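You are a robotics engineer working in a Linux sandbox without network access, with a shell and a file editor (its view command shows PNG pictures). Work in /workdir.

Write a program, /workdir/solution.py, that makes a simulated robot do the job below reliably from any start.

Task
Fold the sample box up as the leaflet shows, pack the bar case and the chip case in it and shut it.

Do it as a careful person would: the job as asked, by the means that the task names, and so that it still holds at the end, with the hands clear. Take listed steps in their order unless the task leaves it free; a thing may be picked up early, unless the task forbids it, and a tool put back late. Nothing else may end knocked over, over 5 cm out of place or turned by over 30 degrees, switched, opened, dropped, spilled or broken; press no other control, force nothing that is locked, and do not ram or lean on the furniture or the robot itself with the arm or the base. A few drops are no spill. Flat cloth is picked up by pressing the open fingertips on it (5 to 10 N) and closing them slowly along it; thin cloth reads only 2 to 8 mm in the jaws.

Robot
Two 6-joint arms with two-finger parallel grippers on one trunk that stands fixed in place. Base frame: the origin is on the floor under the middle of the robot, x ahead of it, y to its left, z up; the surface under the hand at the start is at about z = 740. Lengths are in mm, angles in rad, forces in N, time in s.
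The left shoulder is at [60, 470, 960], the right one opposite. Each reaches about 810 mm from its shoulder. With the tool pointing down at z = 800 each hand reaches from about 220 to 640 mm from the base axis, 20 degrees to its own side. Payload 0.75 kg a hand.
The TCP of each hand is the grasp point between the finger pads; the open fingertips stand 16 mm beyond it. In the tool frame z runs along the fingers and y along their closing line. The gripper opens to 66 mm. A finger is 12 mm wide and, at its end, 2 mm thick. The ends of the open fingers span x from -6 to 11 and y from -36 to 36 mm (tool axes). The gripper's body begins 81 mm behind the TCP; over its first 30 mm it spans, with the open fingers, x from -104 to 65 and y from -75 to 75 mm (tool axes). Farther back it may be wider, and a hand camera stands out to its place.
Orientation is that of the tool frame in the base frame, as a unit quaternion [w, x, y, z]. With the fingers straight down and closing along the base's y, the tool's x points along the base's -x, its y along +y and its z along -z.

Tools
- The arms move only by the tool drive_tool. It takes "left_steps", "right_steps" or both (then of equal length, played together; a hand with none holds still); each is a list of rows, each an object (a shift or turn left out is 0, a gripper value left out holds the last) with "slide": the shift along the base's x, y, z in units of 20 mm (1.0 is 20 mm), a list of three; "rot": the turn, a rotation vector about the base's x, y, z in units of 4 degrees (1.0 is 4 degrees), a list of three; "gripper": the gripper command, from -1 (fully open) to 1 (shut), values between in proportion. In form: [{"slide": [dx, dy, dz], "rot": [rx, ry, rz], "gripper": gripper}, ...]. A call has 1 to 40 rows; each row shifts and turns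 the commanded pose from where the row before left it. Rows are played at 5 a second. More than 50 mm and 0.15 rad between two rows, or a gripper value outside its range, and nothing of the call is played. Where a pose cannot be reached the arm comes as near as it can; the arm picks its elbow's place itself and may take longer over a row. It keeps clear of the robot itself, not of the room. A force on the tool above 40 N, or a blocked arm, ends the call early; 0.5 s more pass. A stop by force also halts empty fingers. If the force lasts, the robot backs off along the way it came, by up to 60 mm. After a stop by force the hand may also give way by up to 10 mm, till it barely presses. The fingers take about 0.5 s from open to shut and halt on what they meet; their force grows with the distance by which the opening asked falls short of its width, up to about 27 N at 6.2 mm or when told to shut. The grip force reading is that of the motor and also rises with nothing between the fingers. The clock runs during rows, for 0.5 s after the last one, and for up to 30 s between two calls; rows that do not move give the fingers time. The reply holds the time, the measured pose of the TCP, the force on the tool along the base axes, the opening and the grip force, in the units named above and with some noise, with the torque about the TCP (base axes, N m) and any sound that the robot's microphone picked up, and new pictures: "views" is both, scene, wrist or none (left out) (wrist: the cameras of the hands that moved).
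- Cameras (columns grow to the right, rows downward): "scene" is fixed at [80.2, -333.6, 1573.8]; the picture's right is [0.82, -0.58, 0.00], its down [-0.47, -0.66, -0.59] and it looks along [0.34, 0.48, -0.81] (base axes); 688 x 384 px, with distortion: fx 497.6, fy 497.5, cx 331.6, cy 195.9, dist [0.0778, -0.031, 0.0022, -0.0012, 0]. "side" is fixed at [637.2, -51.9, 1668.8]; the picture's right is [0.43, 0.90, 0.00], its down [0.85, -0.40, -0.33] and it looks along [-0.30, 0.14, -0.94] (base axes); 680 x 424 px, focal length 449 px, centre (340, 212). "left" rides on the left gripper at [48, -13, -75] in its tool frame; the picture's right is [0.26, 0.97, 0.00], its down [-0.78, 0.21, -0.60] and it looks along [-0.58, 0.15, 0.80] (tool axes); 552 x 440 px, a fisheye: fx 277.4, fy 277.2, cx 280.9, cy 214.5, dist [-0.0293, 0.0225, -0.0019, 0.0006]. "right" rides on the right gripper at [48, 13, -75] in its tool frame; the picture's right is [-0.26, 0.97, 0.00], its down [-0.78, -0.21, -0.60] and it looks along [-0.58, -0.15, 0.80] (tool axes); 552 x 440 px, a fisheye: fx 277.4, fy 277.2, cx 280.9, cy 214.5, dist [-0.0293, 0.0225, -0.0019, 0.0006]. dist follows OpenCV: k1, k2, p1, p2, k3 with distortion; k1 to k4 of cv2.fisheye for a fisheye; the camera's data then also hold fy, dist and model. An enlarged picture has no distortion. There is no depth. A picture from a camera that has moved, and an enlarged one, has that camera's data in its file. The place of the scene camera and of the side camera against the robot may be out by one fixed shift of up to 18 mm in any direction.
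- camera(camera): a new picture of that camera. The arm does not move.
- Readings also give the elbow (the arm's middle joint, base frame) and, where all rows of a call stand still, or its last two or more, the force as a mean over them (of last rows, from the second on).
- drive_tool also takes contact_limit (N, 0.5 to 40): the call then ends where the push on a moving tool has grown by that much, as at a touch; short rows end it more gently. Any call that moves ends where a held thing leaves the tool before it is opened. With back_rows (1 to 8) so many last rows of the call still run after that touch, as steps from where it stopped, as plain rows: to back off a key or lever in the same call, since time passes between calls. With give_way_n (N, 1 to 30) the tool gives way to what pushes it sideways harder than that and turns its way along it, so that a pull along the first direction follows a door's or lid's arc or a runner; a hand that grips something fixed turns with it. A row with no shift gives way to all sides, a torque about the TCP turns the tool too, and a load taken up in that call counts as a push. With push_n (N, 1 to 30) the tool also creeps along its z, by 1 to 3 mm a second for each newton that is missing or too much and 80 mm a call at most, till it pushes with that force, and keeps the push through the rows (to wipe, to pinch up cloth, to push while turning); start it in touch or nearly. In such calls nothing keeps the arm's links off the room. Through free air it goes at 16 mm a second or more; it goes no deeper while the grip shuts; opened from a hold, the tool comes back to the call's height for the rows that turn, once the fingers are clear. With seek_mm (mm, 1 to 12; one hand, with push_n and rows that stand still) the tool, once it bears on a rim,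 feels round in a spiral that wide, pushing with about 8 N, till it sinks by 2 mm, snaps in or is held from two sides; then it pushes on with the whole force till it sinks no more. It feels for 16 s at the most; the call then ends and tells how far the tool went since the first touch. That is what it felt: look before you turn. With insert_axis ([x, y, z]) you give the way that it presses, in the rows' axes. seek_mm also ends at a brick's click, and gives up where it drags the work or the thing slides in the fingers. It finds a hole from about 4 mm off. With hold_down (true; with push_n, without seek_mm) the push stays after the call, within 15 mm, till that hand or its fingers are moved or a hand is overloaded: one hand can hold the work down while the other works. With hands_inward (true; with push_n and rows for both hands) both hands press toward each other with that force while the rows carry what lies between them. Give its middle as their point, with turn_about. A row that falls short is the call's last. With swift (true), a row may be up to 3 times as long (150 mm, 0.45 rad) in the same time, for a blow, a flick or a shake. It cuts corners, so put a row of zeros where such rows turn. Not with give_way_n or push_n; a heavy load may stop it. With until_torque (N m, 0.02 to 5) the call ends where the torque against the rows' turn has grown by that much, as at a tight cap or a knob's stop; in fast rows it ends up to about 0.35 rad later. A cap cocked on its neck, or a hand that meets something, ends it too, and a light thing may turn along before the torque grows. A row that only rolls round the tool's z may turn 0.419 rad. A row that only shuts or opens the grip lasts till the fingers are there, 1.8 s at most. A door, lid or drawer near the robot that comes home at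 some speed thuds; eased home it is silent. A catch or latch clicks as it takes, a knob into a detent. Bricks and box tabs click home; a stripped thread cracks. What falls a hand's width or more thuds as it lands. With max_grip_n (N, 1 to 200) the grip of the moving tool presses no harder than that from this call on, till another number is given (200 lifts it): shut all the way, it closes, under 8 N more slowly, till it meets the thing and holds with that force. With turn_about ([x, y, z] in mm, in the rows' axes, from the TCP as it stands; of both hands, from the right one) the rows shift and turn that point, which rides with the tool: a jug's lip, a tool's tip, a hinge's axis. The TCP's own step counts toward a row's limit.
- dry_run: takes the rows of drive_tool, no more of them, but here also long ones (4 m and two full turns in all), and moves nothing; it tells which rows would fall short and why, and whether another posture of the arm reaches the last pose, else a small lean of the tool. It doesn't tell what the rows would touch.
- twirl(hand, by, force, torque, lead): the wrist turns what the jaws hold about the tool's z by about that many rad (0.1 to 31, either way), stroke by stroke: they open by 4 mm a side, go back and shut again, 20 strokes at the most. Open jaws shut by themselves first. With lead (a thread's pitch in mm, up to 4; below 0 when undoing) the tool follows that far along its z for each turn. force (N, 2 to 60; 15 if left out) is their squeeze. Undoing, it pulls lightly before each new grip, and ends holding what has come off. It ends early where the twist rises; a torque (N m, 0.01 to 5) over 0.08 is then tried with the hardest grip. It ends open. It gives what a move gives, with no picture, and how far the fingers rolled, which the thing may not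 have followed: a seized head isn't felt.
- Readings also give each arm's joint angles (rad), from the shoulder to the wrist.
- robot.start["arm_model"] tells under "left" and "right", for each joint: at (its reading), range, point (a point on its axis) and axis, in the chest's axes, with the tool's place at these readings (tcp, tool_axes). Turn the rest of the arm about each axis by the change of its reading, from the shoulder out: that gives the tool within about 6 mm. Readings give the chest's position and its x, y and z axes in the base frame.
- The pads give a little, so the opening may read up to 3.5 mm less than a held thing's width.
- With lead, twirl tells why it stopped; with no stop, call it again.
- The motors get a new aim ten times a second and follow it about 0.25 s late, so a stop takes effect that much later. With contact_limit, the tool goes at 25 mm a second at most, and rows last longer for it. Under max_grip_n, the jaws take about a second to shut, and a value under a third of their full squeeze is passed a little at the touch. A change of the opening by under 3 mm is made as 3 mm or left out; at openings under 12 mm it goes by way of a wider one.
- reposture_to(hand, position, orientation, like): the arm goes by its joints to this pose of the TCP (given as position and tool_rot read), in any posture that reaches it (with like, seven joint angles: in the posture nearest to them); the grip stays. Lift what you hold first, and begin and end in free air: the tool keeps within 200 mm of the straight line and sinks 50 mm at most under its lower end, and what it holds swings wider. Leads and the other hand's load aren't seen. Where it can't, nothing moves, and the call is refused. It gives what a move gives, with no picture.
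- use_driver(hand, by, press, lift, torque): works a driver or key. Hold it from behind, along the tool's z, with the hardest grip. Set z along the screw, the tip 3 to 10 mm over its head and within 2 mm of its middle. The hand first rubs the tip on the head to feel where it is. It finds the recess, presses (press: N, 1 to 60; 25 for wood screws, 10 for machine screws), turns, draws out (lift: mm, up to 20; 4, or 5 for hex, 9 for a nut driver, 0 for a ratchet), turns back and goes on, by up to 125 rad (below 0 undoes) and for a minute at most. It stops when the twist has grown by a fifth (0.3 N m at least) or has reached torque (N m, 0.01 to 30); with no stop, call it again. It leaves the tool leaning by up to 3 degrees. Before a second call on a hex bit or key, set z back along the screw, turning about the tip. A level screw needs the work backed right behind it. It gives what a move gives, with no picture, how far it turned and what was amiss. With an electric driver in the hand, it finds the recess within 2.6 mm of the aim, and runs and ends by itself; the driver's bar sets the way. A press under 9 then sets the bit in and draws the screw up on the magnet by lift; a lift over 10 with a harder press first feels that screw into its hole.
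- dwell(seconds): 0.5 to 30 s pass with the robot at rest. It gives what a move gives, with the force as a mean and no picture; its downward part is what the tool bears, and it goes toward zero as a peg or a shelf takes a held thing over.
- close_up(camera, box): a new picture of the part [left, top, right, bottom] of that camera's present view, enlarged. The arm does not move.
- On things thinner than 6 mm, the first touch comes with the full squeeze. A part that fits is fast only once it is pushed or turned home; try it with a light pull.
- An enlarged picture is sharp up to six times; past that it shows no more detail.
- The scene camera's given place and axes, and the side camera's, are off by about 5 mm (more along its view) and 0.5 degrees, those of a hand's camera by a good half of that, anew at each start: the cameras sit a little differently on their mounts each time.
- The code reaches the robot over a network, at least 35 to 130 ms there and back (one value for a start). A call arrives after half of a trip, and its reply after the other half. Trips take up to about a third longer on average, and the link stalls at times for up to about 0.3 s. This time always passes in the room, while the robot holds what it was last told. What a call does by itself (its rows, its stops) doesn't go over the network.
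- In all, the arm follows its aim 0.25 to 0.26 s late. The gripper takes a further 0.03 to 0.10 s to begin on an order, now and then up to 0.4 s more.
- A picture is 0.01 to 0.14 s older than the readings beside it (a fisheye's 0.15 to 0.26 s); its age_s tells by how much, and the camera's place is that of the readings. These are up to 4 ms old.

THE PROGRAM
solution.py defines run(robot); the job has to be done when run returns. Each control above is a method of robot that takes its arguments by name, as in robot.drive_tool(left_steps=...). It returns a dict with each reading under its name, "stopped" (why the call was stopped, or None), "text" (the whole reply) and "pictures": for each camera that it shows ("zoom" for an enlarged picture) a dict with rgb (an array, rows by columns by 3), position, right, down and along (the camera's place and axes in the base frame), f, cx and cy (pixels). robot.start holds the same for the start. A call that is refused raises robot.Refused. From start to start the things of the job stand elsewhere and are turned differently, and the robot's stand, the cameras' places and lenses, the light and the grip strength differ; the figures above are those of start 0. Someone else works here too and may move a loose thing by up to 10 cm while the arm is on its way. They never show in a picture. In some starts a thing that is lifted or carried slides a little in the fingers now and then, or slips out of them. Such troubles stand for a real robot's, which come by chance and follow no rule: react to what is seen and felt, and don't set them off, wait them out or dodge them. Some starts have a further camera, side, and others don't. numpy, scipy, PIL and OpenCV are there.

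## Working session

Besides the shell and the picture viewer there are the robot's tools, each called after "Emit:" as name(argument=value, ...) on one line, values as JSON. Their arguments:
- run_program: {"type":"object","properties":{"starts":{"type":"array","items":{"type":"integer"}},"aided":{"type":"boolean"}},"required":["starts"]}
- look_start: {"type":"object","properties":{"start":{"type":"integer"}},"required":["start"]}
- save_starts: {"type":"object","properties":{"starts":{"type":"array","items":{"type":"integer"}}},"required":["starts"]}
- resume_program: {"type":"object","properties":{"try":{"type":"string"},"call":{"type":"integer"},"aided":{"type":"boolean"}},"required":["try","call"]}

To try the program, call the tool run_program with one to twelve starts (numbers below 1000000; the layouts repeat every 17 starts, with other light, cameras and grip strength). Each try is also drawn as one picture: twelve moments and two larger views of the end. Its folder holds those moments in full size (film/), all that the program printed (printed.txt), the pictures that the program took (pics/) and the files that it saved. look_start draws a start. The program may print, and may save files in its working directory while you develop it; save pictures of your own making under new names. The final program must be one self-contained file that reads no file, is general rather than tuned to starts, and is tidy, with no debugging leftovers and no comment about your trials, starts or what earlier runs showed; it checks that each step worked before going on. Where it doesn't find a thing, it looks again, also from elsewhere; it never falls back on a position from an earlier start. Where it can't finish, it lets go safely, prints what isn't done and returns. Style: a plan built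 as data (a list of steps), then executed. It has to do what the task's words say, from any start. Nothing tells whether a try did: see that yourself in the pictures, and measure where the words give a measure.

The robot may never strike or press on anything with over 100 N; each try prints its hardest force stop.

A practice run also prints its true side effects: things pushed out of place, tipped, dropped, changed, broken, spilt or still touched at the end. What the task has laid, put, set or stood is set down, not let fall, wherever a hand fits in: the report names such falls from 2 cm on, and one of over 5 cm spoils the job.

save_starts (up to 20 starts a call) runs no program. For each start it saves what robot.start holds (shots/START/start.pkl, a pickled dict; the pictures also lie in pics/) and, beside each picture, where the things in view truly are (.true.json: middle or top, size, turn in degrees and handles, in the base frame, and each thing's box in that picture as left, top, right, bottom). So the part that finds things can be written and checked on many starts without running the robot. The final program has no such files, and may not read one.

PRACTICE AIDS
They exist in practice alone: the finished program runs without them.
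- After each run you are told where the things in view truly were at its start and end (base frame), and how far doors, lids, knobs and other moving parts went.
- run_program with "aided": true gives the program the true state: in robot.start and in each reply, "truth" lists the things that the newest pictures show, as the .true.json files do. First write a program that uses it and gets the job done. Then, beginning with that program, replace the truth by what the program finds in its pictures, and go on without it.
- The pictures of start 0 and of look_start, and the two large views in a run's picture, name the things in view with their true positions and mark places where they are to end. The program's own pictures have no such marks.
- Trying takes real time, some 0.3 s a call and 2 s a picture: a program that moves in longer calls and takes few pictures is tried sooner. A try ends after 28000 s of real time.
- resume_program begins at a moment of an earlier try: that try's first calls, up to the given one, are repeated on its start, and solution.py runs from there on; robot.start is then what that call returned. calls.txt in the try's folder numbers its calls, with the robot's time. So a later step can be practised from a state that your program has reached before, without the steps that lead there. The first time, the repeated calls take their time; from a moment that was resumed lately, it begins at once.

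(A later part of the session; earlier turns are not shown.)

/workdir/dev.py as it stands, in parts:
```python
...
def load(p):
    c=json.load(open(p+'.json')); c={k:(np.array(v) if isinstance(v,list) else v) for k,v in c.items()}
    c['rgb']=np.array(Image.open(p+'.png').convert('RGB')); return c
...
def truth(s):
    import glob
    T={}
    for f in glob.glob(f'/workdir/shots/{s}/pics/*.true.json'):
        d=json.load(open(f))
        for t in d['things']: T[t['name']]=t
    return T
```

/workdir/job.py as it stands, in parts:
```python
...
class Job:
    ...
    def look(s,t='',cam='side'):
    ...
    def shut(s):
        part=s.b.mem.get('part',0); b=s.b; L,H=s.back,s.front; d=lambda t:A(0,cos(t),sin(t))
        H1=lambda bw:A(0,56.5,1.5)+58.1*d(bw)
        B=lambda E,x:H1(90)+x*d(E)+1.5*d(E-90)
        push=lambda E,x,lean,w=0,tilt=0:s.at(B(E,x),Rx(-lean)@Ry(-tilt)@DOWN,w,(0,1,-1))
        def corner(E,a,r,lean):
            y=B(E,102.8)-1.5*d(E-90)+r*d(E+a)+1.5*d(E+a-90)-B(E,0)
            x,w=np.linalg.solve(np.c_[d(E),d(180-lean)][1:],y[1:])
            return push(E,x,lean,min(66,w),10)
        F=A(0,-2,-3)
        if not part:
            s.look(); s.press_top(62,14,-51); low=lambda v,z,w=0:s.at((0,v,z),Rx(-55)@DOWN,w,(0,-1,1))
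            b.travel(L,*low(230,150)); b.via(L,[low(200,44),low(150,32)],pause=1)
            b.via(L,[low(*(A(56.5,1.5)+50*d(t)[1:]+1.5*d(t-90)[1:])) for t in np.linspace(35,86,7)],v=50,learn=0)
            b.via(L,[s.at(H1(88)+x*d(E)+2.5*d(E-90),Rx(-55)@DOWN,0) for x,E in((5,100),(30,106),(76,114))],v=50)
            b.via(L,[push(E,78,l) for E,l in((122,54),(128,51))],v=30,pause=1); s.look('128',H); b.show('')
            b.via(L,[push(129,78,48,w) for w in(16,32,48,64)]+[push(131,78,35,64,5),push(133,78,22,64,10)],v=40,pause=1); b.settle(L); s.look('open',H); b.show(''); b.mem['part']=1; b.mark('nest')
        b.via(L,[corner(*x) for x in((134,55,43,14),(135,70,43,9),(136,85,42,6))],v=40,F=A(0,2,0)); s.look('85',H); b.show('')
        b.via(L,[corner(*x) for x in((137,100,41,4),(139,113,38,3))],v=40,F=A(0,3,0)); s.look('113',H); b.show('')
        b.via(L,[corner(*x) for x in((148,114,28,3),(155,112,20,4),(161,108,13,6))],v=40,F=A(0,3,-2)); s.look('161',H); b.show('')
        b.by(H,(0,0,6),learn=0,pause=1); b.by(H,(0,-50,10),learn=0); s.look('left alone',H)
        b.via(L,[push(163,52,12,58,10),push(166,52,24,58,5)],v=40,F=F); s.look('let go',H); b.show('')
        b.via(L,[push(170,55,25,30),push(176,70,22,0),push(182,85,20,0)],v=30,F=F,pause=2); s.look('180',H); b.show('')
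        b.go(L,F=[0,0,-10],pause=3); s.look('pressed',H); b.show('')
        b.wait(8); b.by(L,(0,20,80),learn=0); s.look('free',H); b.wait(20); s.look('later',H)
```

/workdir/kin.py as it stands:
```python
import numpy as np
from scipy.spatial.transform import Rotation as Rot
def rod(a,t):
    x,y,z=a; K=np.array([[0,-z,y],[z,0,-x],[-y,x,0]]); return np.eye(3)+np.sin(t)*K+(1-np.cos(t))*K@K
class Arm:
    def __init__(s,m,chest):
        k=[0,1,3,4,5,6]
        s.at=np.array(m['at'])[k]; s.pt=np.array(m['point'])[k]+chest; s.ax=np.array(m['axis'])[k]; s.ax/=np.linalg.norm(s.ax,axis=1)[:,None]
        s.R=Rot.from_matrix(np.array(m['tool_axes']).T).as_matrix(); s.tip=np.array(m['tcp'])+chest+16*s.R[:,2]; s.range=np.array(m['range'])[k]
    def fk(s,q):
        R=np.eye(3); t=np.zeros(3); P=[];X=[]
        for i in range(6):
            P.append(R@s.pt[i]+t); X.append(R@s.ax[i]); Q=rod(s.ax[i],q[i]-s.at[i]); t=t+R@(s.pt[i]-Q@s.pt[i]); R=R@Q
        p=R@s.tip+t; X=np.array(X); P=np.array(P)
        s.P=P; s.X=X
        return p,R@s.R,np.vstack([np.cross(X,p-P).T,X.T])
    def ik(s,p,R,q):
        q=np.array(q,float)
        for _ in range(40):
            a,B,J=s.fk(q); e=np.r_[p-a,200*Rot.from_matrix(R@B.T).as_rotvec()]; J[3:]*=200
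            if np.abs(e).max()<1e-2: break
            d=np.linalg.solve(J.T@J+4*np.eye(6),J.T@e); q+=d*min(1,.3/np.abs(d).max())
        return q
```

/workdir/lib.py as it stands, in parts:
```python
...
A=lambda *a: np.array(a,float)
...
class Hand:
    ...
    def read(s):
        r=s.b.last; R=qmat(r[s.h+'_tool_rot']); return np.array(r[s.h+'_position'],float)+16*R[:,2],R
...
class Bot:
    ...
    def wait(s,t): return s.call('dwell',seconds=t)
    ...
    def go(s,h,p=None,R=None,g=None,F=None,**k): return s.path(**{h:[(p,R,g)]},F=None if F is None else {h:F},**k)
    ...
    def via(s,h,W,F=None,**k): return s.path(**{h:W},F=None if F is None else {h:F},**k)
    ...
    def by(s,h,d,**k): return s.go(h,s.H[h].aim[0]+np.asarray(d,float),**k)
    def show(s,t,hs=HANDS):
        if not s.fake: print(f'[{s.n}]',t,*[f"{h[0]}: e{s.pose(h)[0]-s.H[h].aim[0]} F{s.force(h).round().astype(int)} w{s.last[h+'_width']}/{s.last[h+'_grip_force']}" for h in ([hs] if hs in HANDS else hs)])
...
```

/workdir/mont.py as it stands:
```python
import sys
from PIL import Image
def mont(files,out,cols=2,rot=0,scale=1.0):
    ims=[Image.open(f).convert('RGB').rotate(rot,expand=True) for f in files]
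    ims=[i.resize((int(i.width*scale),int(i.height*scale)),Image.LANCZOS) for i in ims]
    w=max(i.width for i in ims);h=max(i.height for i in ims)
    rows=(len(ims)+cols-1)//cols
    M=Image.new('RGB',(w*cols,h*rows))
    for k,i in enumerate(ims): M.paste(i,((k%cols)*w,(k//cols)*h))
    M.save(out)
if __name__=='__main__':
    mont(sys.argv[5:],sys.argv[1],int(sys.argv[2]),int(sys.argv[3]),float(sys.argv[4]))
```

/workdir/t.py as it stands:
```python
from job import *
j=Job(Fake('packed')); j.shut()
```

Emit:
resume_program(try="runs/051_start13", call=369, aided=true)

```text
start 13: the program ran to its end; ended at 701 s after 14 calls; force stops 1, the hardest at 40 N; side effects: sample box lid is still touched; sample box flap is still touched; picture: runs/052_start13/film.png
truly, at the start (base frame, mm): sample box middle [324.0, 120.0, 741.0], turned -2.0 degrees; bar case middle [367.0, -175.0, 748.0], turned -153.0 degrees; sample box inside top [324.0, 122.0, 743.0], turned -2.0 degrees; chip case middle [540.0, -120.0, 748.0], turned -175.0 degrees; sample box inner wall middle [320.0, -30.0, 741.0], turned to -0.0 degrees (shut 90.0, open 0.0); sample box wall top middle [321.0, 2.0, 741.0], turned to -0.0 degrees (shut 90.0, open 0.0); sample box front wall middle [322.0, 35.0, 741.0], turned to -0.0 degrees (shut 90.0, open 0.0); sample box left side middle [224.0, 123.0, 741.0], turned to -0.0 degrees (shut 90.0, open 0.0); sample box left front ear middle [221.0, 41.0, 741.0], turned to -0.0 degrees (shut 90.0, open 0.0); sample box right front ear middle [422.0, 35.0, 741.0], turned to -0.0 degrees (shut 90.0, open 0.0); sample box left back ear middle [226.0, 206.0, 741.0], turned to 0.0 degrees (shut 90.0, open 0.0); sample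 box back wall middle [327.0, 206.0, 741.0], turned to -0.0 degrees (shut 90.0, open 0.0); sample box right side middle [425.0, 117.0, 741.0], turned to -0.0 degrees (shut 90.0, open 0.0); sample box right back ear middle [427.0, 200.0, 741.0], turned to 0.0 degrees (shut 90.0, open 0.0); sample box left lid wing middle [243.0, 292.0, 741.0], turned to 0.0 degrees (shut 90.0, open 0.0); sample box lid middle [330.0, 286.0, 741.0], turned to -0.0 degrees (shut 90.0, open 0.0)
truly, at the end (base frame, mm): sample box middle [386.0, -55.0, 741.0], turned -3.0 degrees; bar case middle [382.0, -54.0, 767.0], turned 177.0 degrees; chip case middle [384.0, -51.0, 751.0], turned 87.0 degrees; sample box lid middle [386.0, -39.0, 829.0], turned to 56.8 degrees (shut 90.0, open 0.0); sample box wall top middle [383.0, -108.0, 799.0], turned to 94.9 degrees (shut 90.0, open 0.0); sample box lid flap middle [384.0, -90.0, 836.0], turned to 102.6 degrees (shut 90.0, open 0.0); sample box front wall middle [382.0, -112.0, 771.0], turned to 89.5 degrees (shut 90.0, open 0.0); sample box inner wall middle [383.0, -105.0, 770.0], turned to 84.4 degrees (shut 90.0, open 0.0); sample box right lid wing middle [452.0, -56.0, 814.0], turned to 91.4 degrees (shut 90.0, open 0.0); sample box left lid wing middle [320.0, -49.0, 814.0], turned to 93.4 degrees (shut 90.0, open 0.0); sample box back wall middle [389.0, 2.0, 771.0], turned to 88.4 degrees (shut 90.0, open 0.0); sample box left side middle [314.0, -51.0, 771.0], turned to 89.8 degrees (shut 90.0, open 0.0); sample box right side middle [457.0, -59.0, 771.0], turned to 89.8 degrees (shut 90.0, open 0.0); sample box left back ear middle [346.0, 0.0, 771.0], turned to 91.2 degrees (shut 90.0, open 0.0); leaflet middle [699.0, 185.0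, 873.0], turned -84.0 degrees
truly, parts that move: sample box inner wall turns from 90 (shut) to 0 (open) degrees: -0 at the start, -0 to 84.4 on the way, 84.4 at the end; sample box wall top turns from 90 (shut) to 0 (open) degrees: -0 at the start, -0 to 95 on the way, 94.9 at the end; sample box front wall turns from 90 (shut) to 0 (open) degrees: -0 at the start, -0 to 89.7 on the way, 89.5 at the end; sample box left side turns from 90 (shut) to 0 (open) degrees: -0 at the start, -0 to 89.8 on the way, 89.8 at the end; sample box left front ear turns from 90 (shut) to 0 (open) degrees: -0 at the start, -0 to 89.7 on the way, 89.6 at the end; sample box right front ear turns from 90 (shut) to 0 (open) degrees: -0 at the start, -0 to -0 on the way, -0 at the end; sample box left back ear turns from 90 (shut) to 0 (open) degrees: 0 at the start, 0 to 91.5 on the way, 91.2 at the end; sample box back wall turns from 90 (shut) to 0 (open) degrees: -0 at the start, -0 to 90.5 on the way, 88.4 at the end
resumed from /workdir/runs/051_start13/state.pkl 369
     85 [375.0, -10.0, 742.0] -5.0 0 bw=84 lid=55 lf=87
[371]  l: e[1.7 3.  0.4] F[-8 12  2] w64.0/0.8 r: e[ 4.1 -2.8 -1.4] F[ 0  5 14] w57.0/0.0
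     113 [375.0, -11.0, 742.0] -6.0 0 bw=82 lid=58 lf=106
[373]  l: e[1.  3.9 4.9] F[-5  4  2] w60.5/0.9 r: e[ 4.1 -2.6 -1.4] F[ 2  4 14] w57.0/0.0
     161 [375.0, -11.0, 741.0] -6.0 0 bw=86 lid=72 lf=101
[375]  l: e[1.  3.2 3.5] F[  7 -13   4] w63.8/0.1 r: e[ 4.2 -2.6 -1.4] F[ 0  3 16] w57.0/0.0
CLEAR [376] hands 10 slab 107 table 20
     left alone [375.0, -10.0, 741.0] -6.0 0 lf=98
     let go [376.0, -29.0, 741.0] -6.0 0 bw=90 lid=51 lf=106
[380]  l: e[ 3.  -1.9 14.7] F[ 5 -3 12] w60.9/11.2 r: e[-1.  -0.9  1.4] F[ 5  4 -6] w57.0/0.1
STOP stopped in row 10 (left hand): the force on the tool passed its limit at 40 N (the readings are from after the
     stop [386.0, -55.0, 741.0] -3.0 0 bw=88 lid=57 lf=103
```

```bash
cd /workdir; python3 - <<'E'
s=open('job.py').read()
i=s.index("        b.by(H,(0,0,6),learn=0,pause=1)")
s=s[:i]+'''        b.via(L,[push(162,48,10,66,10)],v=40,F=A(0,1,-3)); s.look('open',H); b.show('')
        b.by(H,(0,0,6),learn=0,pause=1); b.by(H,(0,-50,10),learn=0); s.look('left alone',H)
        b.via(L,[push(E,48,10,66,10) for E in(168,175,183)],v=30,F=A(0,1,-6),pause=2); s.look('180',H); b.show('')
        b.via(L,[push(181,x,l,w,5) for x,l,w in((48,18,66),(60,18,30),(80,15,0),(90,10,0))],v=40,F=A(0,0,-5),pause=2); s.look('front',H); b.show('')
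        b.go(L,F=[0,0,-10],pause=3); s.look('pressed',H); b.show('')
        b.wait(8); b.by(L,(0,0,10),learn=0); b.by(L,(0,20,80),learn=0); s.look('free',H); b.wait(20); s.look('later',H)
'''
open('job.py','w').write(s)
E
python3 t.py
```

```text
resumed from /workdir/runs/047_start13/state.pkl 352
=== MARK nest call 362
```

Emit:
resume_program(try="runs/051_start13", call=369, aided=true)

```text
start 13: the program ran to its end; ended at 736 s after 24 calls; force stops 0; side effects: none; picture: runs/053_start13/film.png
truly, at the start (base frame, mm): sample box middle [324.0, 120.0, 741.0], turned -2.0 degrees; bar case middle [367.0, -175.0, 748.0], turned -153.0 degrees; sample box inside top [324.0, 122.0, 743.0], turned -2.0 degrees; chip case middle [540.0, -120.0, 748.0], turned -175.0 degrees; sample box inner wall middle [320.0, -30.0, 741.0], turned to -0.0 degrees (shut 90.0, open 0.0); sample box wall top middle [321.0, 2.0, 741.0], turned to -0.0 degrees (shut 90.0, open 0.0); sample box front wall middle [322.0, 35.0, 741.0], turned to -0.0 degrees (shut 90.0, open 0.0); sample box left side middle [224.0, 123.0, 741.0], turned to -0.0 degrees (shut 90.0, open 0.0); sample box left front ear middle [221.0, 41.0, 741.0], turned to -0.0 degrees (shut 90.0, open 0.0); sample box right front ear middle [422.0, 35.0, 741.0], turned to -0.0 degrees (shut 90.0, open 0.0); sample box left back ear middle [226.0, 206.0, 741.0], turned to 0.0 degrees (shut 90.0, open 0.0); sample box back wall middle [327.0, 206.0, 741.0], turned to -0.0 degrees (shut 90.0, open 0.0); sample box right side middle [425.0, 117.0, 741.0], turned to -0.0 degrees (shut 90.0, open 0.0); sample box right back ear middle [427.0, 200.0, 741.0], turned to 0.0 degrees (shut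 90.0, open 0.0); sample box left lid wing middle [243.0, 292.0, 741.0], turned to 0.0 degrees (shut 90.0, open 0.0); sample box lid middle [330.0, 286.0, 741.0], turned to -0.0 degrees (shut 90.0, open 0.0)
truly, at the end (base frame, mm): sample box middle [374.0, -27.0, 741.0], turned -5.0 degrees; sample box wall top middle [369.0, -81.0, 799.0], turned to 94.8 degrees (shut 90.0, open 0.0); sample box front wall middle [369.0, -84.0, 771.0], turned to 89.5 degrees (shut 90.0, open 0.0); sample box inner wall middle [370.0, -77.0, 770.0], turned to 84.5 degrees (shut 90.0, open 0.0); sample box lid flap middle [370.0, -72.0, 770.0], turned to 85.0 degrees (shut 90.0, open 0.0); sample box left front ear middle [328.0, -77.0, 771.0], turned to 89.6 degrees (shut 90.0, open 0.0); sample box lid middle [375.0, -20.0, 797.0], turned to 94.8 degrees (shut 90.0, open 0.0); sample box right lid wing middle [441.0, -28.0, 777.0], turned to 91.4 degrees (shut 90.0, open 0.0); sample box right side middle [446.0, -34.0, 771.0], turned to 89.9 degrees (shut 90.0, open 0.0); sample box left lid wing middle [309.0, -16.0, 777.0], turned to 93.3 degrees (shut 90.0, open 0.0); sample box left side middle [303.0, -21.0, 771.0], turned to 89.9 degrees (shut 90.0, open 0.0); sample box back wall middle [379.0, 30.0, 771.0], turned to 88.0 degrees (shut 90.0, open 0.0); sample box left back ear middle [337.0, 30.0, 771.0], turned to 89.7 degrees (shut 90.0, open 0.0); leaflet middle [699.0, 185.0, 873.0], turned -84.0 degrees
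truly, parts that move: sample box inner wall turns from 90 (shut) to 0 (open) degrees: -0 at the start, -0 to 84.5 on the way, 84.5 at the end; sample box wall top turns from 90 (shut) to 0 (open) degrees: -0 at the start, -0 to 95 on the way, 94.8 at the end; sample box front wall turns from 90 (shut) to 0 (open) degrees: -0 at the start, -0 to 89.5 on the way, 89.5 at the end; sample box left side turns from 90 (shut) to 0 (open) degrees: -0 at the start, -0 to 89.9 on the way, 89.9 at the end; sample box left front ear turns from 90 (shut) to 0 (open) degrees: -0 at the start, -0 to 89.6 on the way, 89.6 at the end; sample box right front ear turns from 90 (shut) to 0 (open) degrees: -0 at the start, -0 to -0 on the way, -0 at the end; sample box left back ear turns from 90 (shut) to 0 (open) degrees: 0 at the start, 0 to 92 on the way, 89.7 at the end; sample box back wall turns from 90 (shut) to 0 (open) degrees: -0 at the start, -0 to 90.5 on the way, 88 at the end
resumed from /workdir/runs/051_start13/state.pkl 369
     85 [375.0, -10.0, 742.0] -5.0 0 bw=84 lid=55 lf=87
[371]  l: e[1.7 3.  0.4] F[-8 12  2] w64.0/0.8 r: e[ 4.1 -2.8 -1.4] F[ 0  5 14] w57.0/0.0
     113 [375.0, -11.0, 742.0] -6.0 0 bw=82 lid=58 lf=106
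[373]  l: e[1.1 4.  4.7] F[-5  6  2] w60.5/0.6 r: e[ 4.1 -2.6 -1.4] F[ 0  3 15] w57.0/0.2
     161 [375.0, -11.0, 741.0] -6.0 0 bw=86 lid=72 lf=101
[375]  l: e[0.9 3.2 3.8] F[  8 -13   3] w63.8/0.1 r: e[ 4.2 -2.6 -1.4] F[ 0  2 16] w57.0/0.0
     open [375.0, -11.0, 741.0] -6.0 0 bw=90 lf=113
[377]  l: e[ 1.3  7.2 -3.3] F[ 6 -8  5] w64.9/2.7 r: e[ 4.2 -2.7 -1.5] F[-1  2 16] w57.0/0.1
     left alone [375.0, -12.0, 741.0] -5.0 0 lid=73 lf=101
     180 [375.0, -13.0, 741.0] -6.0 0 lid=93 lf=87
[382]  l: e[0.5 6.3 0.9] F[-3  4 16] w64.2/1.1 r: e[ 0.9 -1.   1.5] F[ 4  4 -6] w57.0/0.1
     front [374.0, -27.0, 741.0] -5.0 0 
[384]  l: e[ 0.9  4.3 -2. ] F[-9 16  7] w0.0/22.5 r: e[ 0.7 -1.3  1.7] F[ 3  3 -4] w57.0/0.0
     pressed [374.0, -27.0, 741.0] -5.0 0 
[386]  l: e[ 1.   4.1 -2.1] F[ 6 -5 10] w0.0/22.9 r: e[ 0.6 -1.4  2.1] F[ 4  2 -5] w57.0/0.1
     free [374.0, -27.0, 741.0] -5.0 0 bw=88 lid=95 lf=85
     later [374.0, -27.0, 741.0] -5.0 0 
=== MARK shut call 393
```

View /workdir/runs/053_start13/film.png

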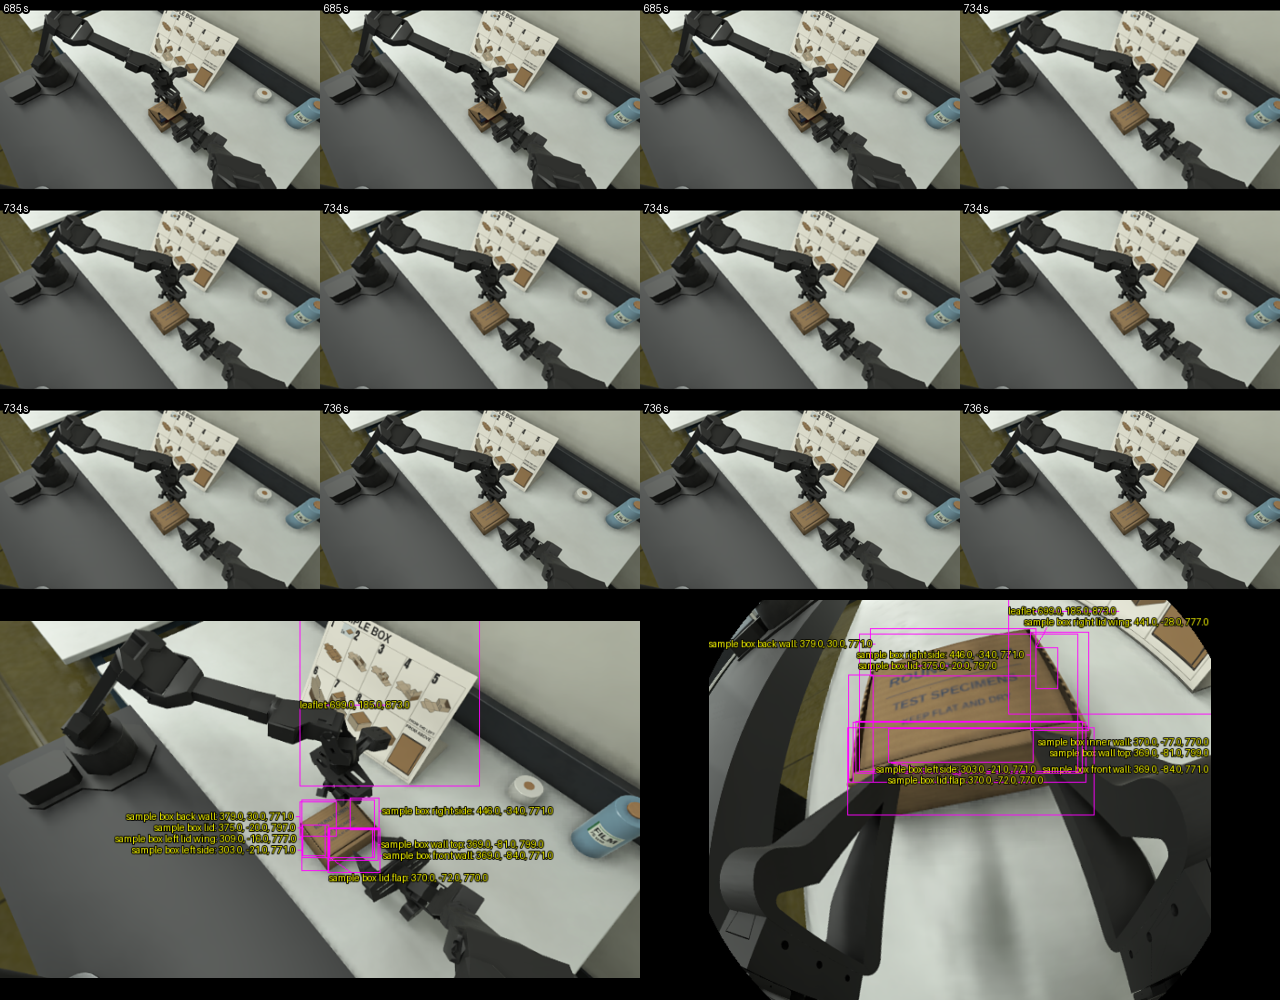

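```bash
cd /workdir
cp job.py job_053.py; cp lib.py lib_053.py; P=runs/053_start13/pics; python3 mont.py a.png 3 0 0.9 $(ls $P/*right.png | tail -10 | head -6)
```

```text
(no output)
```

```bash
cd /workdir; cat > t.py <<'E'
from dev import *
import pickle
np.set_printoptions(precision=2,suppress=True,linewidth=200)
for s in range(17):
    T=truth(s); S=pickle.load(open(f'shots/{s}/start.pkl','rb')); c=S['pictures']['scene']
    f=lambda n:(*map(int,T[n]['centre'][:2]),int(T[n]['yaw'])) if n in T else None
    print(s,'box',f('sample box'),'bar',f('bar case'),'chip',f('chip case'),'leaf',f('leaflet'),'cam',np.array(c['position']).round(),np.array(c['along']),int(c['f']),c['rgb'].shape[:2],c.get('model'),'side' in S['pictures'],[n for n in T if not n.startswith(('sample','bar','chip','leaf'))])
print(T['leaflet'],S.keys(),{k:v for k,v in S['pictures']['left'].items() if k!='rgb'},S['chest position'])
E
python3 t.py; python3 mont.py a.png 4 0 0.58 $(for i in 1 2 3 4 5 6 7 8 9 10 11 12 13 14 15 16; do ls shots/$i/pics/*scene.png; done)
```

```text
0 box (482, 92, -8) bar (266, -41, -122) chip (425, -170, -157) leaf None cam [  80. -334. 1574.] [ 0.34  0.48 -0.81] 497 (384, 688) radial True []
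1 box (285, 24, 10) bar (325, -248, -12) chip (439, -207, -74) leaf None cam [ 119. -490. 1592.] [ 0.21  0.55 -0.81] 515 (384, 688) radial True []
2 box (371, 103, -3) bar (460, -229, 35) chip (613, -116, 148) leaf None cam [-282.  589. 1688.] [ 0.56 -0.46 -0.69] 515 (384, 688) radial True []
3 box (309, 235, 37) bar (381, -103, -110) chip (494, 5, 81) leaf None cam [ 298. -591. 1371.] [ 0.1   0.77 -0.63] 515 (384, 688) radial True []
4 box (351, 203, 45) bar (333, -92, 66) chip (450, -86, 143) leaf None cam [  92.  758. 1431.] [ 0.38 -0.61 -0.69] 515 (384, 688) radial True []
5 box (378, 77, 33) bar (264, -126, 172) chip (366, -234, -71) leaf None cam [-443.  535. 2180.] [ 0.47 -0.34 -0.82] 515 (384, 688) radial True []
6 box (306, 83, 29) bar (277, -234, 40) chip (403, -196, 48) leaf None cam [ 616.  630. 1396.] [-0.34 -0.69 -0.63] 447 (384, 688) radial True []
7 box (364, 42, 19) bar (386, -187, -135) chip (572, -190, -52) leaf None cam [-112. -373. 1465.] [ 0.59  0.46 -0.66] 515 (384, 688) radial True []
8 box (306, 80, -22) bar (371, -176, 140) chip (514, -49, -119) leaf None cam [ 759.  589. 1343.] [-0.49 -0.61 -0.62] 402 (384, 688) radial True []
9 box (267, 46, 36) bar (317, -196, -127) chip (479, -71, -40) leaf None cam [ 741. -600. 1050.] [-0.61  0.75 -0.26] 515 (384, 688) radial True []
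10 box (464, 90, -26) bar (354, -173, -145) chip (600, -103, -177) leaf None cam [  227. -1316.  1712.] [ 0.13  0.84 -0.53] 515 (384, 688) radial True []
11 box (429, 132, 14) bar (560, -152, 158) chip (363, -133, 108) leaf None cam [ -10. -271. 1581.] [ 0.48  0.36 -0.8 ] 480 (384, 688) radial True []
12 box (479, 96, 6) bar (380, -255, -8) chip (323, -84, 1) leaf None cam [ 173.  944. 1632.] [ 0.22 -0.7  -0.68] 515 (384, 688) radial True []
13 box (324, 120, -2) bar (367, -175, -153) chip (540, -120, -175) leaf None cam [  59. -292. 1567.] [ 0.34  0.41 -0.85] 393 (384, 688) radial True []
14 box (307, 132, -7) bar (312, -156, 10) chip (448, -99, 133) leaf None cam [ 206.  738. 1385.] [ 0.14 -0.71 -0.69] 467 (384, 688) radial True []
15 box (482, 217, 162) bar (377, -118, 175) chip (505, -125, -88) leaf None cam [ 147.  741. 1363.] [ 0.39 -0.7  -0.6 ] 470 (384, 688) radial True []
16 box (523, 218, -22) bar (328, -10, 92) chip (596, -53, 110) leaf None cam [-113. -476. 1737.] [ 0.58  0.3  -0.76] 515 (384, 688) radial True []Traceback (most recent call last):
  File "/workdir/t.py", line 8, in <module>
    print(T['leaflet'],S.keys(),{k:v for k,v in S['pictures']['left'].items() if k!='rgb'},S['chest position'])
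          ~^^^^^^^^^^^
KeyError: 'leaflet'
```

View /workdir/a.png

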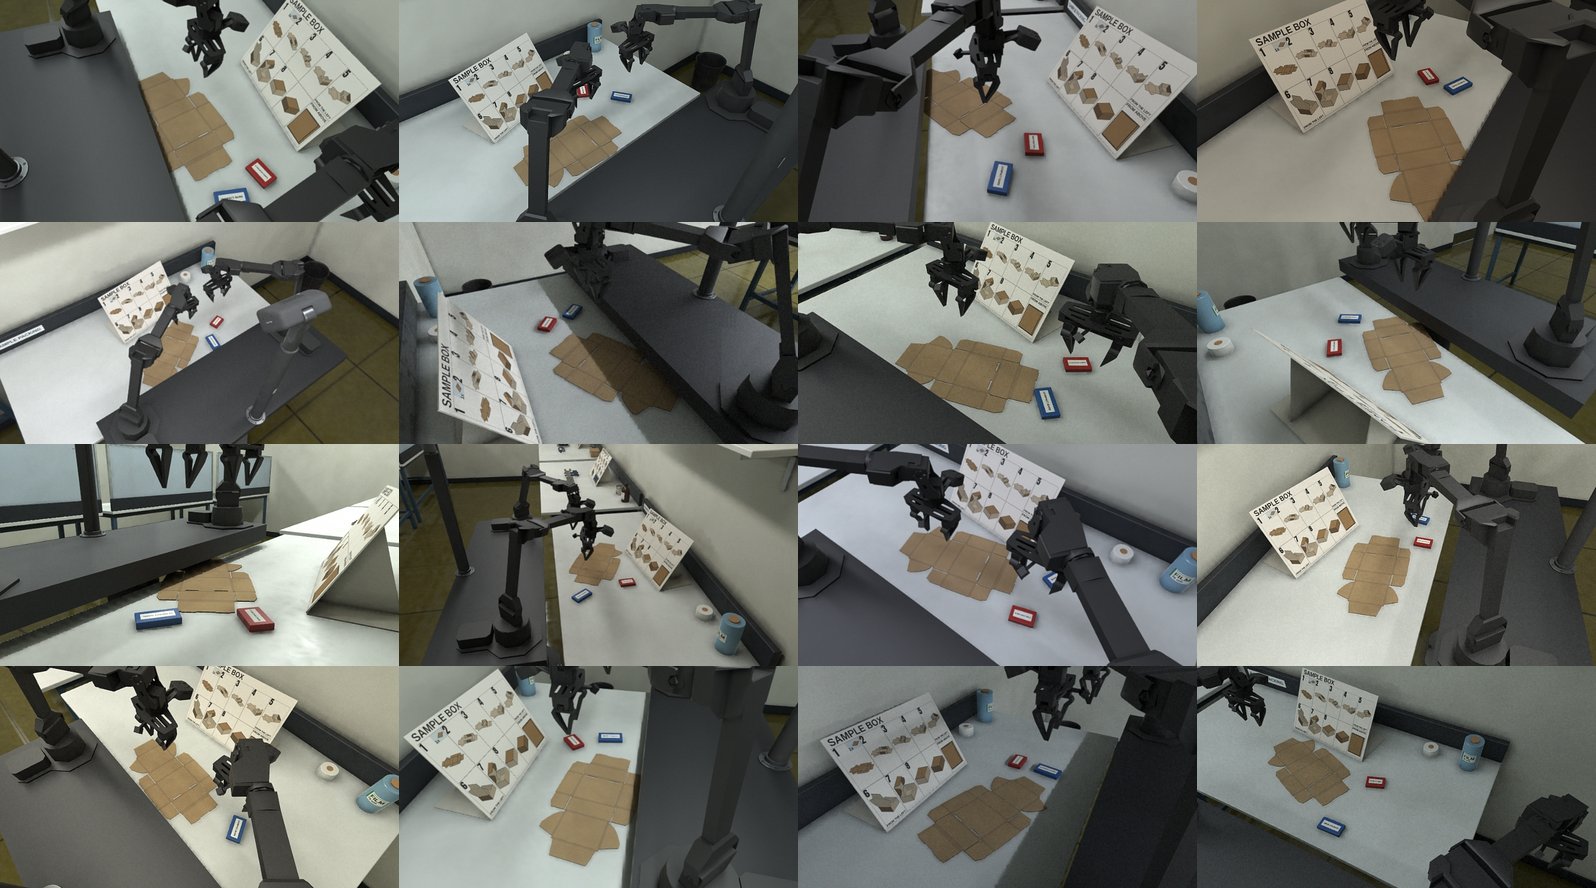

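```bash
cd /workdir; cat > t.py <<'E'
from dev import *
import pickle
np.set_printoptions(precision=2,suppress=True,linewidth=200)
S=pickle.load(open(f'shots/3/start.pkl','rb'))
print(list(S.keys()),{k:v for k,v in S['pictures']['left'].items() if k!='rgb'})
for s in range(17):
    S=pickle.load(open(f'shots/{s}/start.pkl','rb')); print(s,S['chest position'],np.array(S['chest axes'])[0],S['left_position'],S['right_position'],S['pictures']['left']['rgb'].shape,round(S['pictures']['left']['f']),S['pictures']['left'].get('model'),S['arm_model']['left']['point'][1])
E
python3 t.py; python3 mont.py a.png 6 0 0.48 $(for i in 0 1 2 3 4 5 6 7 8 9 10 11 12 13 14 15 16; do ls shots/$i/pics/*left.png; done)
```

```text
['stopped', 'text', 'time_s', 'left_position', 'left_tool_rot', 'left_wrist_force', 'left_moment', 'left_width', 'left_grip_force', 'left_joint angles', 'left_elbow', 'right_position', 'right_tool_rot', 'right_wrist_force', 'right_moment', 'right_width', 'right_grip_force', 'right_joint angles', 'right_elbow', 'chest position', 'chest axes', 'pictures', 'arm_model'] {'position': array([ 282.1,  244.3, 1142.1]), 'right': array([-0.26,  0.97,  0.01]), 'down': array([0.78, 0.2 , 0.59]), 'along': array([ 0.57,  0.16, -0.8 ]), 'f': 277.4, 'cx': 280.9, 'cy': 214.5, 'fy': 277.2, 'dist': array([-0.03,  0.02, -0.  ,  0.  ]), 'model': 'fisheye', 'age_s': 0.192}
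0 [-0.1, 0.0, 959.9] [ 1. -0.  0.] [328.8, 131.3, 1020.9] [378.0, -178.4, 1003.8] (440, 552, 3) 277 fisheye [60.0, 470.0, 0.0]
1 [-0.0, 0.1, 960.0] [1. 0. 0.] [349.8, 50.5, 988.8] [449.0, -380.7, 1010.7] (440, 552, 3) 277 fisheye [60.0, 470.0, 0.0]
2 [0.1, -0.1, 960.0] [ 1. -0.  0.] [338.8, 101.8, 998.5] [325.6, -139.0, 1044.9] (440, 552, 3) 277 fisheye [60.0, 470.0, 0.0]
3 [0.0, 0.0, 959.9] [ 1. -0.  0.] [330.6, 256.8, 1067.4] [352.2, -35.6, 982.1] (440, 552, 3) 277 fisheye [60.0, 470.0, 0.0]
4 [-0.1, -0.0, 960.0] [ 1. -0.  0.] [373.0, 262.2, 1075.0] [279.1, -79.5, 1059.0] (440, 552, 3) 277 fisheye [60.0, 470.0, 0.0]
5 [-0.2, -0.0, 960.0] [ 1. -0.  0.] [283.6, 59.6, 1070.7] [314.2, -163.9, 1052.5] (440, 552, 3) 277 fisheye [60.0, 470.0, 0.0]
6 [-0.3, 0.0, 960.1] [ 1. -0.  0.] [345.2, 80.8, 1024.0] [261.1, -125.9, 1074.7] (440, 552, 3) 277 fisheye [60.0, 470.0, 0.0]
7 [0.0, 0.2, 960.1] [1. 0. 0.] [340.7, 96.6, 986.9] [392.3, -261.8, 981.7] (440, 552, 3) 277 fisheye [60.0, 470.0, 0.0]
8 [-0.0, 0.0, 960.0] [ 1. -0.  0.] [327.5, 135.5, 1025.9] [314.8, -163.6, 1067.0] (440, 552, 3) 277 fisheye [60.0, 470.0, 0.0]
9 [-0.1, -0.0, 959.8] [ 1. -0.  0.] [339.1, 103.7, 1030.2] [327.4, -135.1, 1034.6] (440, 552, 3) 277 fisheye [60.0, 470.0, 0.0]
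10 [-0.2, -0.1, 959.9] [ 1. -0.  0.] [341.4, 94.4, 1009.3] [377.0, -181.2, 995.8] (440, 552, 3) 277 fisheye [60.0, 470.0, 0.0]
11 [-0.0, 0.1, 960.0] [1. 0. 0.] [322.4, 147.6, 1004.9] [315.3, -161.8, 1051.3] (440, 552, 3) 277 fisheye [60.0, 470.0, 0.0]
12 [0.0, -0.0, 960.0] [1. 0. 0.] [320.6, 149.7, 1049.1] [333.3, -120.3, 1039.3] (440, 552, 3) 277 fisheye [60.0, 470.0, 0.0]
13 [0.2, -0.1, 960.1] [1. 0. 0.] [268.2, 110.5, 1071.8] [321.2, -149.2, 1015.1] (440, 552, 3) 277 fisheye [60.0, 470.0, 0.0]
14 [-0.1, -0.1, 960.0] [ 1. -0.  0.] [369.0, 197.2, 1027.2] [328.1, -134.4, 1041.3] (440, 552, 3) 277 fisheye [60.0, 470.0, 0.0]
15 [0.1, -0.0, 960.1] [1. 0. 0.] [304.0, 182.2, 1075.9] [278.4, -80.5, 1069.0] (440, 552, 3) 277 fisheye [60.0, 470.0, 0.0]
16 [0.2, -0.1, 959.8] [ 1. -0.  0.] [454.8, 367.2, 1029.6] [375.6, -648.6, 1006.4] (440, 552, 3) 277 fisheye [60.0, 470.0, 0.0]
```

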